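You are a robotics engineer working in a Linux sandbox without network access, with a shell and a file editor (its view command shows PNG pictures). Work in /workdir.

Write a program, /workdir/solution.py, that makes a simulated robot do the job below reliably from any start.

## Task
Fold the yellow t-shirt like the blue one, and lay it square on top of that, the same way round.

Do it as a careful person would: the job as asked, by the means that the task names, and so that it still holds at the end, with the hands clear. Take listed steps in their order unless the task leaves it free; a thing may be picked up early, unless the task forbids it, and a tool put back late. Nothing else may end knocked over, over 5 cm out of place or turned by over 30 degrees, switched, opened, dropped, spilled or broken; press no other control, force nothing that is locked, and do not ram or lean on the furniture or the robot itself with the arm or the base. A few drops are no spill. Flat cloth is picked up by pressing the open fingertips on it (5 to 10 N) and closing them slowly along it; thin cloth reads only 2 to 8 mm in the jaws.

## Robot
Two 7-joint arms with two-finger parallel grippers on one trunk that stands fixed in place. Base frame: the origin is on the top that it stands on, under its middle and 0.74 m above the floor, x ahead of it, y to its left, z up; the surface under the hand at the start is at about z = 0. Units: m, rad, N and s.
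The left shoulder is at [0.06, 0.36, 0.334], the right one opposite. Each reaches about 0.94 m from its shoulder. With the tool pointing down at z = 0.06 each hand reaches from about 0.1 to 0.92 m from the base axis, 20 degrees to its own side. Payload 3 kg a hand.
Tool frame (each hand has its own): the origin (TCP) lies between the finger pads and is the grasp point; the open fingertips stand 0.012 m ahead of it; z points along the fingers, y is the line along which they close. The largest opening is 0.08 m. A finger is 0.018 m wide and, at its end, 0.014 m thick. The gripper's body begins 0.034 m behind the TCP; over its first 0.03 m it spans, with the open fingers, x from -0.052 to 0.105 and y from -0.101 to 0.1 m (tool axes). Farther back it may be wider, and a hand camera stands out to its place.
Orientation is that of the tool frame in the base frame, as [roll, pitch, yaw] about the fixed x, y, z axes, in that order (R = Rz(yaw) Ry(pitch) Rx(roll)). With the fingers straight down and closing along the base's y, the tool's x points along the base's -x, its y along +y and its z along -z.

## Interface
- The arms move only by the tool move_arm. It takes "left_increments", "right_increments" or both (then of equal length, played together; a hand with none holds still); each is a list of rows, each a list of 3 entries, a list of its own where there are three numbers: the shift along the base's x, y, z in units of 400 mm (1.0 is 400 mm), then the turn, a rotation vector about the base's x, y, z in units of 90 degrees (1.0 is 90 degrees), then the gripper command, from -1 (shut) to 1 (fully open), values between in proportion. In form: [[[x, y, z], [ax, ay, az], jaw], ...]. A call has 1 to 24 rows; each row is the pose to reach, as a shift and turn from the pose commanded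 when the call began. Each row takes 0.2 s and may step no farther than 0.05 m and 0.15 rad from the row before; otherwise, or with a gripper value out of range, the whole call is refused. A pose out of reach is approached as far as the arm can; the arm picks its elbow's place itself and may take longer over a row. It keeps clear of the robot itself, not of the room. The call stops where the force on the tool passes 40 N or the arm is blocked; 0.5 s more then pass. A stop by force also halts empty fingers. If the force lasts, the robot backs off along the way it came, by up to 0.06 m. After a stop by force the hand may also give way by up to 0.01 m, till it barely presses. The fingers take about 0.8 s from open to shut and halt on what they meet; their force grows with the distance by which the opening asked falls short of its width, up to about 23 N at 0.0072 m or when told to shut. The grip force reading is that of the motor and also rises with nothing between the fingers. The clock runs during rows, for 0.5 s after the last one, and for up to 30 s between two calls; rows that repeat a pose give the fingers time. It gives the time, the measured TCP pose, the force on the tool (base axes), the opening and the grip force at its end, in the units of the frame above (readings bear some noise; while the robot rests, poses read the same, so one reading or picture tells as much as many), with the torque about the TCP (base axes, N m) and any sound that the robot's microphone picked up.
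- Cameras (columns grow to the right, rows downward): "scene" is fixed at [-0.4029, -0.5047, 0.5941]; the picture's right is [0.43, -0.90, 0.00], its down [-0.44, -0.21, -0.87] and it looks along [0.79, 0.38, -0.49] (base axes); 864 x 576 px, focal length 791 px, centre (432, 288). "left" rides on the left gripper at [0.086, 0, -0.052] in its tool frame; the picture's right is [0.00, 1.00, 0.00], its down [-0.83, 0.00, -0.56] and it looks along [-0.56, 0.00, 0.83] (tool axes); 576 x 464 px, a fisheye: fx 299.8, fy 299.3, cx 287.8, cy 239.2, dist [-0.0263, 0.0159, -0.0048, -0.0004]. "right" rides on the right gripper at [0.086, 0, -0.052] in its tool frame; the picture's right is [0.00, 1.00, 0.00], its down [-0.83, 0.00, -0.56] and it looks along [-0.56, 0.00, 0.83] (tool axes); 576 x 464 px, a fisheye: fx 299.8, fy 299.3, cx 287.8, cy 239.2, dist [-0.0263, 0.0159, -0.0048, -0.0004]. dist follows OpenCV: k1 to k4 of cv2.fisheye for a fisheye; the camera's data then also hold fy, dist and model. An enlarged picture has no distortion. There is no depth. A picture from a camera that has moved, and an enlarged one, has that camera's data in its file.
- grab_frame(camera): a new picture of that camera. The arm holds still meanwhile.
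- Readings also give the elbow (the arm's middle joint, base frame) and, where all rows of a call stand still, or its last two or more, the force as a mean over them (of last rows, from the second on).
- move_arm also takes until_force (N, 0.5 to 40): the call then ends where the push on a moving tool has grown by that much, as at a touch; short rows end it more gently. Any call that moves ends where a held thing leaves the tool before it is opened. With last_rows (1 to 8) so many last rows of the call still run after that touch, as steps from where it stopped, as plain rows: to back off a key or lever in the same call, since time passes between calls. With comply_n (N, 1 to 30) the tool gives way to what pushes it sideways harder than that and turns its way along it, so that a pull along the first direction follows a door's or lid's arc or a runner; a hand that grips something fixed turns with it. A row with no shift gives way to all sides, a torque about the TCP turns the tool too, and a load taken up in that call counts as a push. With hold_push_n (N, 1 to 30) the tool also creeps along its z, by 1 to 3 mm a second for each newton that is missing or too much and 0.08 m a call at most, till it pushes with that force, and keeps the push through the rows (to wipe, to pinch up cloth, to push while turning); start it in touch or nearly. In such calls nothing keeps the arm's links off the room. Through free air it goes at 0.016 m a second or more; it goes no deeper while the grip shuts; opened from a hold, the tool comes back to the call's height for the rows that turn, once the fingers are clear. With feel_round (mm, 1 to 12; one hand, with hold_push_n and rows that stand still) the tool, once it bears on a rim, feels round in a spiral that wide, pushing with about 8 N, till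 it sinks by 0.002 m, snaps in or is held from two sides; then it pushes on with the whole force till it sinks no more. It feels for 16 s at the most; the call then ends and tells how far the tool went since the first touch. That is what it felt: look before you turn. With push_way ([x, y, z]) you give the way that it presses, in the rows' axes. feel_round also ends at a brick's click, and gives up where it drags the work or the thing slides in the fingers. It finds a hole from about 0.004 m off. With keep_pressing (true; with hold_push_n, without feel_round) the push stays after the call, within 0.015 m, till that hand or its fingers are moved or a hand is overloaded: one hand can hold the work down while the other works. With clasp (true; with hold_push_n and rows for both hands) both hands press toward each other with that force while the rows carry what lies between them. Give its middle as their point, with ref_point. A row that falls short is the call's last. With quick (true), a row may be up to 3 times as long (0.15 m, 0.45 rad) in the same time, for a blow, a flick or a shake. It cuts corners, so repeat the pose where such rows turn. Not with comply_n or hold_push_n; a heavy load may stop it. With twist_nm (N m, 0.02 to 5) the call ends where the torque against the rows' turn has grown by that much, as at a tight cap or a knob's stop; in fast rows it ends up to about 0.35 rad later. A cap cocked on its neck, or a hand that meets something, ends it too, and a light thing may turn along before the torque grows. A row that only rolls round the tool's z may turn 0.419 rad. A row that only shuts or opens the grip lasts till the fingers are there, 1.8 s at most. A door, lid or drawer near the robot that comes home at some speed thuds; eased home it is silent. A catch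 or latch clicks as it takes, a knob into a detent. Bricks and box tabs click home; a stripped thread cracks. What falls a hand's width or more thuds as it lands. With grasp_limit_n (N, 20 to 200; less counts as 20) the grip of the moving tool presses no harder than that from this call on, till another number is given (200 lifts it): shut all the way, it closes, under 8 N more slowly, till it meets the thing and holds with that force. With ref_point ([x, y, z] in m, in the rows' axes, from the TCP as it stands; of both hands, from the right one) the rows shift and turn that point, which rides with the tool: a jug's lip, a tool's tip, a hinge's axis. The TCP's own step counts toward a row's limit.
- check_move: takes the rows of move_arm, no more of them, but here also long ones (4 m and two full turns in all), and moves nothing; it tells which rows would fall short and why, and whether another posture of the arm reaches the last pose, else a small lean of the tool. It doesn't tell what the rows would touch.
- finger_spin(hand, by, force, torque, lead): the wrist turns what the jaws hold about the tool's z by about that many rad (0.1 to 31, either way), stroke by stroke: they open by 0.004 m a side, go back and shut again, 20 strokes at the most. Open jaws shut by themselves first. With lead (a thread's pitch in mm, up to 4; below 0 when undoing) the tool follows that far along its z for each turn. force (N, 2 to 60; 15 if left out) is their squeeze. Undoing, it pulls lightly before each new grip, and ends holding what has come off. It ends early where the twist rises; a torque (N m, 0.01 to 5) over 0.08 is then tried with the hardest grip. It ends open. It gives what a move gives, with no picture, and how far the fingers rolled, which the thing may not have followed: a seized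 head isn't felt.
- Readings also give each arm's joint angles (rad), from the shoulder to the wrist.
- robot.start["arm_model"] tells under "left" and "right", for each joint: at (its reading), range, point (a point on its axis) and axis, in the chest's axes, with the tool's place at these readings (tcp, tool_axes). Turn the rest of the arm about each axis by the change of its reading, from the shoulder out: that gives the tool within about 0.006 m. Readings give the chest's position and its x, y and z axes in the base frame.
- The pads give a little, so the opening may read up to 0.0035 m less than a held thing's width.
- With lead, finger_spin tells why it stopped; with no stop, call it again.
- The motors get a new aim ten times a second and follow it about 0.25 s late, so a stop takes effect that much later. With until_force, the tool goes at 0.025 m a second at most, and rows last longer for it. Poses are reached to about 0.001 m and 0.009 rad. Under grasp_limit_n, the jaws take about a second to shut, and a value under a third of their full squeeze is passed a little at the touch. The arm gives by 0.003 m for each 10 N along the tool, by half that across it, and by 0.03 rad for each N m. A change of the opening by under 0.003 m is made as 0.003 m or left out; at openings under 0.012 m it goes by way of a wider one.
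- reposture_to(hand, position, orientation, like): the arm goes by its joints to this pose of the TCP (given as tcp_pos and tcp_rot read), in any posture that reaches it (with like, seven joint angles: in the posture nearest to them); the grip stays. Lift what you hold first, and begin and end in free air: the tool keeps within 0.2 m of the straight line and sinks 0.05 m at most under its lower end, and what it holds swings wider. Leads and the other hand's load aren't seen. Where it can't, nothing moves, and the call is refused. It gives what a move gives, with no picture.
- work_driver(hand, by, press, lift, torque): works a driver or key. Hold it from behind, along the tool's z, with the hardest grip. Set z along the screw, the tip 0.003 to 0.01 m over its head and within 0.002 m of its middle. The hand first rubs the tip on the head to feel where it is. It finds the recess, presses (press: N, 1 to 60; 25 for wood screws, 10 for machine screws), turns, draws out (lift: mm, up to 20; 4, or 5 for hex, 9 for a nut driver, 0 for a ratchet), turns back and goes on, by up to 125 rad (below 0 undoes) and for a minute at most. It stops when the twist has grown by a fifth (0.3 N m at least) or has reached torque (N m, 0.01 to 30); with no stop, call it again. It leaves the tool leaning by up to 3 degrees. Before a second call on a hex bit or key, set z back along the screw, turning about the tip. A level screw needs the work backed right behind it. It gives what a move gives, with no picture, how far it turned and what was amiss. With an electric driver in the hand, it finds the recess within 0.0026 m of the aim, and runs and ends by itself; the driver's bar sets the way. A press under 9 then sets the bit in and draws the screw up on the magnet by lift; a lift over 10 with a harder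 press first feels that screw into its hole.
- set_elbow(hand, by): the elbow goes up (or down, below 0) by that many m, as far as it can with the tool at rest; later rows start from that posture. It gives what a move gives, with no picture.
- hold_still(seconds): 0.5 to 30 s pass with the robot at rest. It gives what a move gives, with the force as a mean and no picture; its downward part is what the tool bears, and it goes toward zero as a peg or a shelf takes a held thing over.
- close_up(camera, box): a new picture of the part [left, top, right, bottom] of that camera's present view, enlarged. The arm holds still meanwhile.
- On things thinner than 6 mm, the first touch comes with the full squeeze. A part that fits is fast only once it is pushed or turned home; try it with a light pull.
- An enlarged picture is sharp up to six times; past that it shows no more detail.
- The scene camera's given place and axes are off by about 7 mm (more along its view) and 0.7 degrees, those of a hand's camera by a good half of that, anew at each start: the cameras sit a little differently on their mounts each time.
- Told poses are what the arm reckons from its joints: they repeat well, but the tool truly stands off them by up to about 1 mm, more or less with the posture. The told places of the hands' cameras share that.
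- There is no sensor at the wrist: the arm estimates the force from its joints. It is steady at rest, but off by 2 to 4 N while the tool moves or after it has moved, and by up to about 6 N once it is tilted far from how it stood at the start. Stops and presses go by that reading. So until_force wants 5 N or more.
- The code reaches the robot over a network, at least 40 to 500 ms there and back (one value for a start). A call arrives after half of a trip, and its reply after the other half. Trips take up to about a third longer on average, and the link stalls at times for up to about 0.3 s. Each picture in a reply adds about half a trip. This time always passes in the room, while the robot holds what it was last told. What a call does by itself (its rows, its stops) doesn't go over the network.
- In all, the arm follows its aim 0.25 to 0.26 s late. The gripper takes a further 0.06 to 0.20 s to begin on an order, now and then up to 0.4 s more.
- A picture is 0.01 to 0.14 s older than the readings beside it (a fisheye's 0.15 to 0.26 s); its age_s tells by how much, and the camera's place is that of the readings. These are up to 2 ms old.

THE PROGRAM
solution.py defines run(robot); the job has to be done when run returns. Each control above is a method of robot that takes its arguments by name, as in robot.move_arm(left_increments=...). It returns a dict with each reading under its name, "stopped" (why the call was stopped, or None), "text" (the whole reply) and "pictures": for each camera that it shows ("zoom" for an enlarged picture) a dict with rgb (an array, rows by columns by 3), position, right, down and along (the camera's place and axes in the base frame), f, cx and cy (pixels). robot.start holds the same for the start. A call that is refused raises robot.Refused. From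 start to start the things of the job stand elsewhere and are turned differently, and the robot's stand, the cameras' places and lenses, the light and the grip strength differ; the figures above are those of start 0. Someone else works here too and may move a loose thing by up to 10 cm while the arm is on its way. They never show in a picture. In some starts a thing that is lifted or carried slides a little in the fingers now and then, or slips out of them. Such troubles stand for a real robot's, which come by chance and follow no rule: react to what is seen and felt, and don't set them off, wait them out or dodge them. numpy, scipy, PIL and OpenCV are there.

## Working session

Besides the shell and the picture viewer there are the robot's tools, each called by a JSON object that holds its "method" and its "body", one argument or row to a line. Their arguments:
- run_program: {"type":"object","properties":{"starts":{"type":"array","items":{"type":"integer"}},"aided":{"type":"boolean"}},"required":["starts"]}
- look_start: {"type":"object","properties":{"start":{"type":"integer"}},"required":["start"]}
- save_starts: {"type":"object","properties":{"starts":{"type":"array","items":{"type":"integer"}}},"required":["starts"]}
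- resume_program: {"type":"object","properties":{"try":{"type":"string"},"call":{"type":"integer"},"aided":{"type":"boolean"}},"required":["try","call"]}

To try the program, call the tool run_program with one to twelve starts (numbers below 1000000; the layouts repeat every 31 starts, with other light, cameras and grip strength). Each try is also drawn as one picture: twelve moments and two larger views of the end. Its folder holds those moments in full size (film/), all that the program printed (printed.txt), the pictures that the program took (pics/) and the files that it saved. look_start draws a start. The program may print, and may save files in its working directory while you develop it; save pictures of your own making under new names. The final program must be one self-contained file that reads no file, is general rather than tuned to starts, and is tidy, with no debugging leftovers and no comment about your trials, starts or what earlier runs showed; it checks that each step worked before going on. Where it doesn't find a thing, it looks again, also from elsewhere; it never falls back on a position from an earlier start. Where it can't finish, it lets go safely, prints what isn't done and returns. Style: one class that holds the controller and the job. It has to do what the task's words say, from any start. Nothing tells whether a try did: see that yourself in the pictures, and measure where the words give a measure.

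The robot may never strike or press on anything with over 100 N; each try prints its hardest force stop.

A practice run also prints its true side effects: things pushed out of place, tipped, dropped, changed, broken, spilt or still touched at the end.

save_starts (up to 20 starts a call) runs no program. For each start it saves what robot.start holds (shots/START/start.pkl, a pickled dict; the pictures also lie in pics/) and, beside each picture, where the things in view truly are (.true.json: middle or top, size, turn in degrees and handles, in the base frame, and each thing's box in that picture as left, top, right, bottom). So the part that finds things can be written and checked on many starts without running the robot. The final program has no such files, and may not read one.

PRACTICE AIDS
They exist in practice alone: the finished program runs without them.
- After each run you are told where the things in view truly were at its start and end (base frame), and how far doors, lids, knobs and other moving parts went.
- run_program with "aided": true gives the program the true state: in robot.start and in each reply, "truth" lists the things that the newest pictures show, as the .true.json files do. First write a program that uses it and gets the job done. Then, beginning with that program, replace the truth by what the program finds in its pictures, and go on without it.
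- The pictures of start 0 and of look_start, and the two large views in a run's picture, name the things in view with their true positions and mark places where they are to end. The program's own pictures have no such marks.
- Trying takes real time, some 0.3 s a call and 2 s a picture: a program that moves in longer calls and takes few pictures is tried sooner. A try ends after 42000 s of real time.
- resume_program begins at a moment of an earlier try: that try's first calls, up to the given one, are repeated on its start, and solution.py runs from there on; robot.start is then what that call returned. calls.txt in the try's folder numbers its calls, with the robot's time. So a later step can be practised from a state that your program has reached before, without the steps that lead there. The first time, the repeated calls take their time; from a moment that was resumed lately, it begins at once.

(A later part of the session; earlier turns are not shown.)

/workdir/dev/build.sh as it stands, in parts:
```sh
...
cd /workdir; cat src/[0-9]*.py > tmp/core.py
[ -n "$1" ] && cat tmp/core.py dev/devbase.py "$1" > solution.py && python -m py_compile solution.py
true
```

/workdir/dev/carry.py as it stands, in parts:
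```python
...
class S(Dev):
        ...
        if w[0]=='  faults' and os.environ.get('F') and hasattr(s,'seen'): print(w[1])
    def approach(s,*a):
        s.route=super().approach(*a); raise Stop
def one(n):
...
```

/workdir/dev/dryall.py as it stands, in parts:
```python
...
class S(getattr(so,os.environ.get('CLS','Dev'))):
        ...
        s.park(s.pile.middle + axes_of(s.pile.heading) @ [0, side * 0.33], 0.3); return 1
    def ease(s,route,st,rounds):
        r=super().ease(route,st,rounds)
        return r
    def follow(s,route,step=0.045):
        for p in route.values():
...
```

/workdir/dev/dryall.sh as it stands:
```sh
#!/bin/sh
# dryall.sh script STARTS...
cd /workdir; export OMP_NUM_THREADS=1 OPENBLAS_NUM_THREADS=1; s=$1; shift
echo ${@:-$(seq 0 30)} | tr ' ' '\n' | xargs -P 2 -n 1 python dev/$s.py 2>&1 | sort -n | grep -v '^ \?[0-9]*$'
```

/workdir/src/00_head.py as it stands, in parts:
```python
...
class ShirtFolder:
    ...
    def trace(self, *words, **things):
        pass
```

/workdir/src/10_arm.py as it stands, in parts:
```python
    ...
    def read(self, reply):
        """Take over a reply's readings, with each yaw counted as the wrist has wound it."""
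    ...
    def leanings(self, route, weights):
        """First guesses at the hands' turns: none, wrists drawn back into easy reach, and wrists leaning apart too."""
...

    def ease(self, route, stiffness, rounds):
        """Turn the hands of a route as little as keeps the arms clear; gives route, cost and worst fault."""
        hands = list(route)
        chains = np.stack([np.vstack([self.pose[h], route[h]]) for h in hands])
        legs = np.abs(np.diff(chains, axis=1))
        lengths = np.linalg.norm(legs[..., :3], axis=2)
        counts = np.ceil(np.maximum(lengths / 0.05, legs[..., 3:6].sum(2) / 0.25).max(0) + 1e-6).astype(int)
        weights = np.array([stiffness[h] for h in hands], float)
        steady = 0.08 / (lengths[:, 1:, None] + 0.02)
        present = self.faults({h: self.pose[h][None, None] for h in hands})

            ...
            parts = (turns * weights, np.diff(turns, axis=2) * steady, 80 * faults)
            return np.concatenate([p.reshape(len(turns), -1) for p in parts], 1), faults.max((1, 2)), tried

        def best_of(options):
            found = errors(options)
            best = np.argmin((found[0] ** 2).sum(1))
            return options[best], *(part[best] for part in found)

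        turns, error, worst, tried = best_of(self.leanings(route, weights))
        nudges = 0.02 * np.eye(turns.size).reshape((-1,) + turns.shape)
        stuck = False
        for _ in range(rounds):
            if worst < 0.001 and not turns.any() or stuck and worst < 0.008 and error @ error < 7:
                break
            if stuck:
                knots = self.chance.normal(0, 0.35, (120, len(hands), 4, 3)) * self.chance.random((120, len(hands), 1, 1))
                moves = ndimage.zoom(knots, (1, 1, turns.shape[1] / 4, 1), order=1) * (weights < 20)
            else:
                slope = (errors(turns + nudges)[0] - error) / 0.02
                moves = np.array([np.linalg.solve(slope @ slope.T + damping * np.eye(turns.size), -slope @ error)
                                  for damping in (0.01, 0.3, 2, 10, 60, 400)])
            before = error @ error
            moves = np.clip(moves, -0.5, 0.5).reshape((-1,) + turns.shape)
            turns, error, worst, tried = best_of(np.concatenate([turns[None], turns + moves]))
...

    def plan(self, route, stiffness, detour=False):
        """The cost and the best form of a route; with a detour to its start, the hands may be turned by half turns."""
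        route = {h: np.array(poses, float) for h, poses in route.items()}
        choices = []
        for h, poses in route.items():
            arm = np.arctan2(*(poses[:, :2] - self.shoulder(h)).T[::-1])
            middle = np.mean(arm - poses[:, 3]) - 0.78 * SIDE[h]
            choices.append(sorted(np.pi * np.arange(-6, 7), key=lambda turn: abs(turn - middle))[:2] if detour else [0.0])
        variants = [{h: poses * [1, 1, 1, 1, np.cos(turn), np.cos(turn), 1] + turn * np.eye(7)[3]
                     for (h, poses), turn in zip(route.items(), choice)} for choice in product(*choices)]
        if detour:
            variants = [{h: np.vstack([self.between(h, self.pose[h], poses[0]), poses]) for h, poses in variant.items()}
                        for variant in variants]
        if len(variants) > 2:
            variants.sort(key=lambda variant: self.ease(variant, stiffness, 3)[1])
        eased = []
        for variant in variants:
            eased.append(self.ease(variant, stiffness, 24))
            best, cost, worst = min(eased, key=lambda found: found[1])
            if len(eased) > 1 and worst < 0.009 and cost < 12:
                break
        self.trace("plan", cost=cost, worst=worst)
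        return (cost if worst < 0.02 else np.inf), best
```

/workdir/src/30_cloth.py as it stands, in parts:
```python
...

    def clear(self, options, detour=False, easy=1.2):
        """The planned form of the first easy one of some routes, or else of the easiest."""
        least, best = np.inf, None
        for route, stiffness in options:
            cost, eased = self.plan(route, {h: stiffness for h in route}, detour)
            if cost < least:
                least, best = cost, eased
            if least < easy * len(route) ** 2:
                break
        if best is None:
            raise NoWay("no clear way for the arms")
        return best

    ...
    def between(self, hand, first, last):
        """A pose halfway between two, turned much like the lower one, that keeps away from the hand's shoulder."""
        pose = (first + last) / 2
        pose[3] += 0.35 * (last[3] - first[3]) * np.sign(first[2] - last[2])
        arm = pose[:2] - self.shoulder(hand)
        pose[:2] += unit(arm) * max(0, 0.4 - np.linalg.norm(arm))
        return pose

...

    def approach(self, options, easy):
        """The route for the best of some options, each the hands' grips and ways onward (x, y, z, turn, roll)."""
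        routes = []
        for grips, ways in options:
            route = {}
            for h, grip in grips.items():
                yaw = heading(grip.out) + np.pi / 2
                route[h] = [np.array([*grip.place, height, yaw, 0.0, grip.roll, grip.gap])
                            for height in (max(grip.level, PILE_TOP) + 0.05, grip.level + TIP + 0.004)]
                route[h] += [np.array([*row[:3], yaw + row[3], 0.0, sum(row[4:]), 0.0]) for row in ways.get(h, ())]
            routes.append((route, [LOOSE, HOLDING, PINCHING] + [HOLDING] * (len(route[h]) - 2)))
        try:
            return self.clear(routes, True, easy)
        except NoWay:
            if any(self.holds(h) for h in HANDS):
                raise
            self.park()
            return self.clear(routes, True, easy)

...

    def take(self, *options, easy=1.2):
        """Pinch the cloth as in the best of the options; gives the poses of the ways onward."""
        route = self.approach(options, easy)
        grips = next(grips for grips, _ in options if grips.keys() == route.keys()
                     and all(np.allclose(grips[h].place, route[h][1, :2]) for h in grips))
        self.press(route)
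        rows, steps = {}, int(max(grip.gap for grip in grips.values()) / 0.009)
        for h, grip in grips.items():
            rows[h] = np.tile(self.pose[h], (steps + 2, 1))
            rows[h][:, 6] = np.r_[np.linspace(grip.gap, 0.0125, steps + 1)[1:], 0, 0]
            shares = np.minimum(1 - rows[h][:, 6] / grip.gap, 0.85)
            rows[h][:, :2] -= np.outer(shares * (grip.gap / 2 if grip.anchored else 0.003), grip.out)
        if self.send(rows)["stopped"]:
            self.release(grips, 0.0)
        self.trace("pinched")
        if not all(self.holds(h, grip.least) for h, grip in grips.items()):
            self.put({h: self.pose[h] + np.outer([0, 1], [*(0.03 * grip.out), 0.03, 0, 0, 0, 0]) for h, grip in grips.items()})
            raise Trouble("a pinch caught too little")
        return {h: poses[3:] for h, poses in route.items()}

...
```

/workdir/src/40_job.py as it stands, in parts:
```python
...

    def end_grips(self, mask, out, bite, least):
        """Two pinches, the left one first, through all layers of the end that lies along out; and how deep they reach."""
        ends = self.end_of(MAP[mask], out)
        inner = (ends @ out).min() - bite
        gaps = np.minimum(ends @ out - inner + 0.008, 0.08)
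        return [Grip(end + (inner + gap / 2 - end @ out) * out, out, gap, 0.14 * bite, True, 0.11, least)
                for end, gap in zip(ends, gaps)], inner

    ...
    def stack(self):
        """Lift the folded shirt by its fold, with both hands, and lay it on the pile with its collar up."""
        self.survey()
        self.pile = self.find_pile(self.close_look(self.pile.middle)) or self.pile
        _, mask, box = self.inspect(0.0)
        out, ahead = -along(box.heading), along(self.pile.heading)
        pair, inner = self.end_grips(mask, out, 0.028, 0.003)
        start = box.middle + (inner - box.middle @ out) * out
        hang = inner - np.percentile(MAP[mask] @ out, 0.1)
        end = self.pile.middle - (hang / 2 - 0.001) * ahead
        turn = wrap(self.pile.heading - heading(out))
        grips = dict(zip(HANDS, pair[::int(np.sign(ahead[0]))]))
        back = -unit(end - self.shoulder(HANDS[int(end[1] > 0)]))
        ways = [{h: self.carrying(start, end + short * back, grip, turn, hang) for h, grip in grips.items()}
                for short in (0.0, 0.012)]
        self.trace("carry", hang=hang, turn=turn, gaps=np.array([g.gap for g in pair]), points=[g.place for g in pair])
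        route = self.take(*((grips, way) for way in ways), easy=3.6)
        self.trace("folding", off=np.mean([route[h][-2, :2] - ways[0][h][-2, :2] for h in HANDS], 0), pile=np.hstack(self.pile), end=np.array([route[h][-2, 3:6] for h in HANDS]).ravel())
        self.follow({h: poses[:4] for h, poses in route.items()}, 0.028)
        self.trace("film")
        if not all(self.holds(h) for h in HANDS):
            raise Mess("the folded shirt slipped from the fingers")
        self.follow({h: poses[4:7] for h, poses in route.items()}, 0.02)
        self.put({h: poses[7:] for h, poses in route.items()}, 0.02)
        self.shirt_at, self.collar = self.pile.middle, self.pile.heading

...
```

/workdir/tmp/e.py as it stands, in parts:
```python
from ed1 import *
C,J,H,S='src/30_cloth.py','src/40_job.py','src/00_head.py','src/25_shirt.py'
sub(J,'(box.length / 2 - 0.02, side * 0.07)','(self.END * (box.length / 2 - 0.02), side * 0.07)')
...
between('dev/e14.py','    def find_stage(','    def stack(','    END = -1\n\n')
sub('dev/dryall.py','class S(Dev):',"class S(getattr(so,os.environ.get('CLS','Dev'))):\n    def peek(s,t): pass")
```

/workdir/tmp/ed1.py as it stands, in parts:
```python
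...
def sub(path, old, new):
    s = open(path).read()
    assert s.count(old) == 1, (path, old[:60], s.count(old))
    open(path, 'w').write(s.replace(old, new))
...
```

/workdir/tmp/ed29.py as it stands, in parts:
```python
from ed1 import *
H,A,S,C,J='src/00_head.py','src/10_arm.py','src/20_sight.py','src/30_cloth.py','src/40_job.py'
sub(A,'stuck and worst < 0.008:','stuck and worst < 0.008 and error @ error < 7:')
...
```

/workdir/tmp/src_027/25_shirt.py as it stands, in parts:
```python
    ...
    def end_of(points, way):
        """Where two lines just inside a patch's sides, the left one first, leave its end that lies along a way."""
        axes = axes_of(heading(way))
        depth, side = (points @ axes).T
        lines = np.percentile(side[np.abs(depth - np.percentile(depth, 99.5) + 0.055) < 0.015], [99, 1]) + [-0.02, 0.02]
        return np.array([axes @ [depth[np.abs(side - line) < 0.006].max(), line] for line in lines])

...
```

```bash
cd /workdir; cat > tmp/ed30.py <<'E'
from ed1 import *
H,A,S,C,J='src/00_head.py','src/10_arm.py','src/20_sight.py','src/30_cloth.py','src/40_job.py'
sub(A,' and error @ error < 7:',':')
sub(A,'def ease(self, route, stiffness, rounds):','def ease(self, route, stiffness, rounds, scatter=False):')
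sub(A,'''        turns, error, worst, tried = best_of(self.leanings(route, weights))
''','''        def random_turns(count):
            knots = self.chance.normal(0, 0.35, (count, len(hands), 4, 3)) * self.chance.random((count, len(hands), 1, 1))
            return ndimage.zoom(knots, (1, 1, weights.shape[1] / 4, 1), order=1) * (weights < 20)

        guesses = self.leanings(route, weights)
        turns, error, worst, tried = best_of(np.repeat(guesses, 30, 0) + 1.5 * random_turns(90) if scatter else guesses)
''')
between(A,'                knots = self.chance.normal(0, 0.35, (120','            else:','                moves = random_turns(120)\n')
sub(A,'def plan(self, route, stiffness, detour=False):','def plan(self, route, stiffness, detour, patience):')
between(A,'        eased = []\n','        self.trace("plan"','''        eased, totals = [], np.zeros(len(variants))
        for attempt in range(patience * len(variants)):
            i = attempt if attempt < len(variants) else self.chance.choice(np.argsort(totals)[:2 + attempt % 3])
            eased.append(self.ease(variants[i], stiffness, 18, scatter=attempt >= len(variants)))
            totals[i] = min(totals[i] or np.inf, eased[-1][1])
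            best, cost, worst = min(eased, key=lambda found: found[1])
            if attempt >= detour and worst < 0.009 and (patience == 1 or cost < 9 + 0.3 * attempt):
                break
''')
sub(C,'def clear(self, options, detour=False, easy=1.2):','def clear(self, options, detour=False, easy=1.2, patience=1):')
sub(C,'for h in route}, detour)','for h in route}, detour, patience)')
sub(C,'def approach(self, options, easy):','def approach(self, options, **effort):')
s=open(C).read().replace('self.clear(routes, True, easy)','self.clear(routes, True, **effort)'); open(C,'w').write(s)
sub(C,'def take(self, *options, easy=1.2):','def take(self, *options, **effort):')
sub(C,'self.approach(options, easy)','self.approach(options, **effort)')
sub(J,'easy=3.6)','easy=7.0, patience=8)')
sub(J,'def end_grips(self, mask, out, bite, least):','def end_grips(self, mask, out, bite, least):')
sub('src/25_shirt.py','+ [-0.02, 0.02]','+ [-0.017, 0.017]')
sub('dev/devbase.py','''    def ease(self, route, stiffness, rounds):
        r = super().ease(route, stiffness, rounds)
        if r[2] > 0.008 and rounds > 2:''','''    def ease(self, route, stiffness, rounds, scatter=False):
        r = super().ease(route, stiffness, rounds, scatter)
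        self.eases = getattr(self, 'eases', 0) + (rounds > 3)
        if r[2] > 0.008 and rounds > 3 and not scatter:''')
sub('dev/dryall.py','''    def ease(s,route,st,rounds):
        r=super().ease(route,st,rounds)
        return r
''','')
sub('dev/carry.py','''    def approach(s,*a):
        s.route=super().approach(*a); raise Stop''','''    def approach(s,*a,**k):
        s.route=super().approach(*a,**k); raise Stop''')
E
PYTHONPATH=tmp python tmp/ed30.py && dev/build.sh dev/e12.py; time dev/dryall.sh carry 27 15 24 3 22 23 21 18 13 14
```

```text
3 -1 [0.34 0.12] l pick -0.49 yaw 0.17 tilt -0.59..+0.18 roll 0.49 r pick +0.15 yaw 0.14 tilt +0.15..+0.67 roll 0.36 [(11.9, 0.008)] 19s
13 1 [ 0.3  -0.22] l pick -0.20 yaw 0.12 tilt -0.43..+0.02 roll 0.50 r pick -0.30 yaw 0.17 tilt -0.36..+0.69 roll 0.72 [(9.9, 0.005)] 24s
14 1 [ 0.28 -0.24] l pick -0.49 yaw 0.39 tilt -0.74..-0.14 roll 0.42 r pick +0.12 yaw 0.16 tilt -0.72..+0.18 roll 1.12 [(25.9, 0.017)] 58s
15 -1 [0.29 0.21] l pick -0.40 yaw 0.12 tilt -0.47..+0.26 roll 0.68 r pick +0.04 yaw 0.23 tilt -0.55..+0.04 roll 0.81 [(11.0, 0.009)] 31s
18 -1 [0.35 0.23] l pick -0.54 yaw 0.27 tilt -0.75..+0.44 roll 0.35 r pick +0.03 yaw 0.52 tilt -0.51..+0.03 roll 0.46 [(13.6, 0.007)] 32s
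21 -1 [0.22 0.16] l pick -0.43 yaw 0.19 tilt -0.61..+0.48 roll 0.70 r pick +0.01 yaw 0.19 tilt -0.55..+0.01 roll 0.42 [(10.2, 0.007)] 13s
22 -1 [0.28 0.23] l pick -0.31 yaw 0.21 tilt -0.54..+0.07 roll 0.89 r pick -0.10 yaw 0.21 tilt -0.26..+0.05 roll 0.48 [(7.1, 0.005)] 9s
23 -1 [0.25 0.17] l pick -0.45 yaw 0.05 tilt -0.55..-0.10 roll 0.77 r pick +0.60 yaw 0.16 tilt +0.44..+0.62 roll 0.28 [(13.3, 0.006)] 26s
24 -1 [0.3  0.18] l pick -0.38 yaw 0.14 tilt -0.55..+0.40 roll 0.34 r pick -0.05 yaw 0.14 tilt -0.34..+0.16 roll 0.47 [(32.3, 0.022), (17.5, 0.018)] 127s
27 -1 [0.28 0.18] l pick +0.72 yaw 0.21 tilt -0.10..+0.72 roll 0.88 r pick -0.05 yaw 0.04 tilt -0.59..-0.05 roll 0.51 [(13.0, 0.004)] 23s
real	3m30.648s
user	5m55.250s
sys	0m11.046s
```

```bash
cd /workdir; cp -r src tmp/src_028; mkdir -p tmp/bg; cp solution.py tmp/bg/solution.py; (nohup dev/dryall.sh carry > tmp/bg/carry_all.txt 2>&1; NECK=1 nohup dev/dryall.sh carry 0 10 11 12 20 28 26 2 > tmp/bg/carry_n1.txt 2>&1 ) > /dev/null 2>&1 &
sleep 1
```

```text
(no output)
```

{"method": "run_program", "body": {
  "starts": [5,8,22,13,11,12],
  "aided": true
}}

```text
start 5: the program ran to its end; ended at 667 s after 285 calls; force stops 2, the hardest at 52 N; side effects: none; picture: runs/028_start5/film.png
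truly, at the start (base frame, m): yellow t-shirt middle [0.292, -0.061, 0.022], its own corners (two of the hem, then the upper outer ends) [[0.336, -0.028, 0.003], [0.289, -0.068, 0.002], [0.246, -0.008, 0.001], [0.36, -0.164, 0.002]], the middle of its top edge [0.255, -0.106, 0.002], 22% lying open; folded blue t-shirt middle [0.314, 0.233, 0.031], turned 82.0 degrees; folded white t-shirt middle [0.304, 0.237, 0.01], turned 79.0 degrees
truly, at the end (base frame, m): yellow t-shirt middle [0.315, -0.415, 0.01], its own corners (two of the hem, then the upper outer ends) [[0.264, -0.436, 0.041], [0.244, -0.172, 0.023], [0.352, -0.481, 0.007], [0.537, -0.498, -0.007]], the middle of its top edge [0.297, -0.581, 0.002], 46% lying open

start 8: the program ran to its end; ended at 373 s after 145 calls; force stops 0; side effects: none; picture: runs/028_start8/film.png
truly, at the start (base frame, m): yellow t-shirt middle [0.235, -0.119, 0.022], its own corners (two of the hem, then the upper outer ends) [[0.289, -0.106, 0.003], [0.23, -0.124, 0.002], [0.215, -0.052, 0.001], [0.256, -0.24, 0.001]], the middle of its top edge [0.183, -0.144, 0.002], 22% lying open
truly, at the end (base frame, m): yellow t-shirt middle [0.267, 0.134, 0.054], its own corners (two of the hem, then the upper outer ends) [[0.172, 0.068, 0.048], [0.211, 0.238, 0.005], [0.212, 0.138, 0.051], [0.211, 0.159, 0.058]], the middle of its top edge [0.157, 0.094, 0.043], 30% lying open

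start 22: the program ran to its end; ended at 383 s after 147 calls; force stops 0; side effects: none; picture: runs/028_start22/film.png
truly, at the start (base frame, m): yellow t-shirt middle [0.263, -0.119, 0.022], its own corners (two of the hem, then the upper outer ends) [[0.316, -0.102, 0.003], [0.258, -0.124, 0.002], [0.239, -0.053, 0.001], [0.291, -0.238, 0.002]], the middle of its top edge [0.212, -0.147, 0.002], 22% lying open; folded blue t-shirt middle [0.276, 0.227, 0.031], turned 84.0 degrees
truly, at the end (base frame, m): yellow t-shirt middle [0.286, 0.238, 0.057], its own corners (two of the hem, then the upper outer ends) [[0.192, 0.209, 0.053], [0.196, 0.313, 0.044], [0.261, 0.2, 0.061], [0.247, 0.285, 0.07]], the middle of its top edge [0.174, 0.247, 0.045], 27% lying open

start 13: the program ran to its end; ended at 612 s after 220 calls; force stops 0; side effects: none; picture: runs/028_start13/film.png
truly, at the start (base frame, m): yellow t-shirt middle [0.222, 0.056, 0.022], its own corners (two of the hem, then the upper outer ends) [[0.185, 0.015, 0.003], [0.223, 0.063, 0.002], [0.277, 0.013, 0.001], [0.135, 0.143, 0.001]], the middle of its top edge [0.249, 0.107, 0.002], 22% lying open; wooden peg middle [0.516, 0.54, 0.012], turned -87.0 degrees; wooden peg middle [0.54, 0.54, 0.012], turned 88.0 degrees; peg tin middle [0.54, 0.54, 0.018], turned -90.0 degrees; wooden peg middle [0.563, 0.54, 0.012], turned -92.0 degrees; folded blue t-shirt middle [0.301, -0.221, 0.031], turned -98.0 degrees; folded white t-shirt middle [0.311, -0.224, 0.01], turned -101.0 degrees
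truly, at the end (base frame, m): yellow t-shirt middle [0.376, 0.256, 0.008], its own corners (two of the hem, then the upper outer ends) [[0.37, 0.038, 0.002], [0.264, 0.065, 0.004], [0.409, 0.386, 0.006], [0.567, 0.268, 0.005]], the middle of its top edge [0.399, 0.449, 0.002], 64% lying open

start 11: the program ran to its end; ended at 615 s after 227 calls; force stops 0; side effects: none; picture: runs/028_start11/film.png
truly, at the start (base frame, m): yellow t-shirt middle [0.149, -0.141, 0.022], its own corners (two of the hem, then the upper outer ends) [[0.098, -0.163, 0.003], [0.154, -0.136, 0.002], [0.18, -0.204, 0.001], [0.109, -0.025, 0.002]], the middle of its top edge [0.196, -0.108, 0.002], 22% lying open; folded blue t-shirt middle [0.305, -0.464, 0.031], turned -122.0 degrees; folded white t-shirt middle [0.313, -0.461, 0.01], turned -124.0 degrees
truly, at the end (base frame, m): yellow t-shirt middle [0.255, -0.443, 0.056], its own corners (two of the hem, then the upper outer ends) [[0.382, -0.441, 0.049], [0.287, -0.541, 0.043], [0.318, -0.447, 0.065], [0.221, -0.486, 0.055]], the middle of its top edge [0.346, -0.507, 0.044], 25% lying open

start 12: the program ran to its end; ended at 508 s after 197 calls; force stops 1, the hardest at 49 N; side effects: none; picture: runs/028_start12/film.png
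truly, at the start (base frame, m): yellow t-shirt middle [0.18, -0.157, 0.022], its own corners (two of the hem, then the upper outer ends) [[0.124, -0.16, 0.003], [0.186, -0.153, 0.002], [0.188, -0.227, 0.001], [0.181, -0.034, 0.002]], the middle of its top edge [0.235, -0.141, 0.002], 22% lying open; folded blue t-shirt middle [0.317, -0.504, 0.031], turned -59.0 degrees; folded white t-shirt middle [0.323, -0.499, 0.01], turned -62.0 degrees
truly, at the end (base frame, m): yellow t-shirt middle [0.282, -0.531, 0.056], its own corners (two of the hem, then the upper outer ends) [[0.326, -0.44, 0.043], [0.38, -0.504, 0.043], [0.309, -0.471, 0.068], [0.314, -0.563, 0.051]], the middle of its top edge [0.367, -0.453, 0.043], 27% lying open
```

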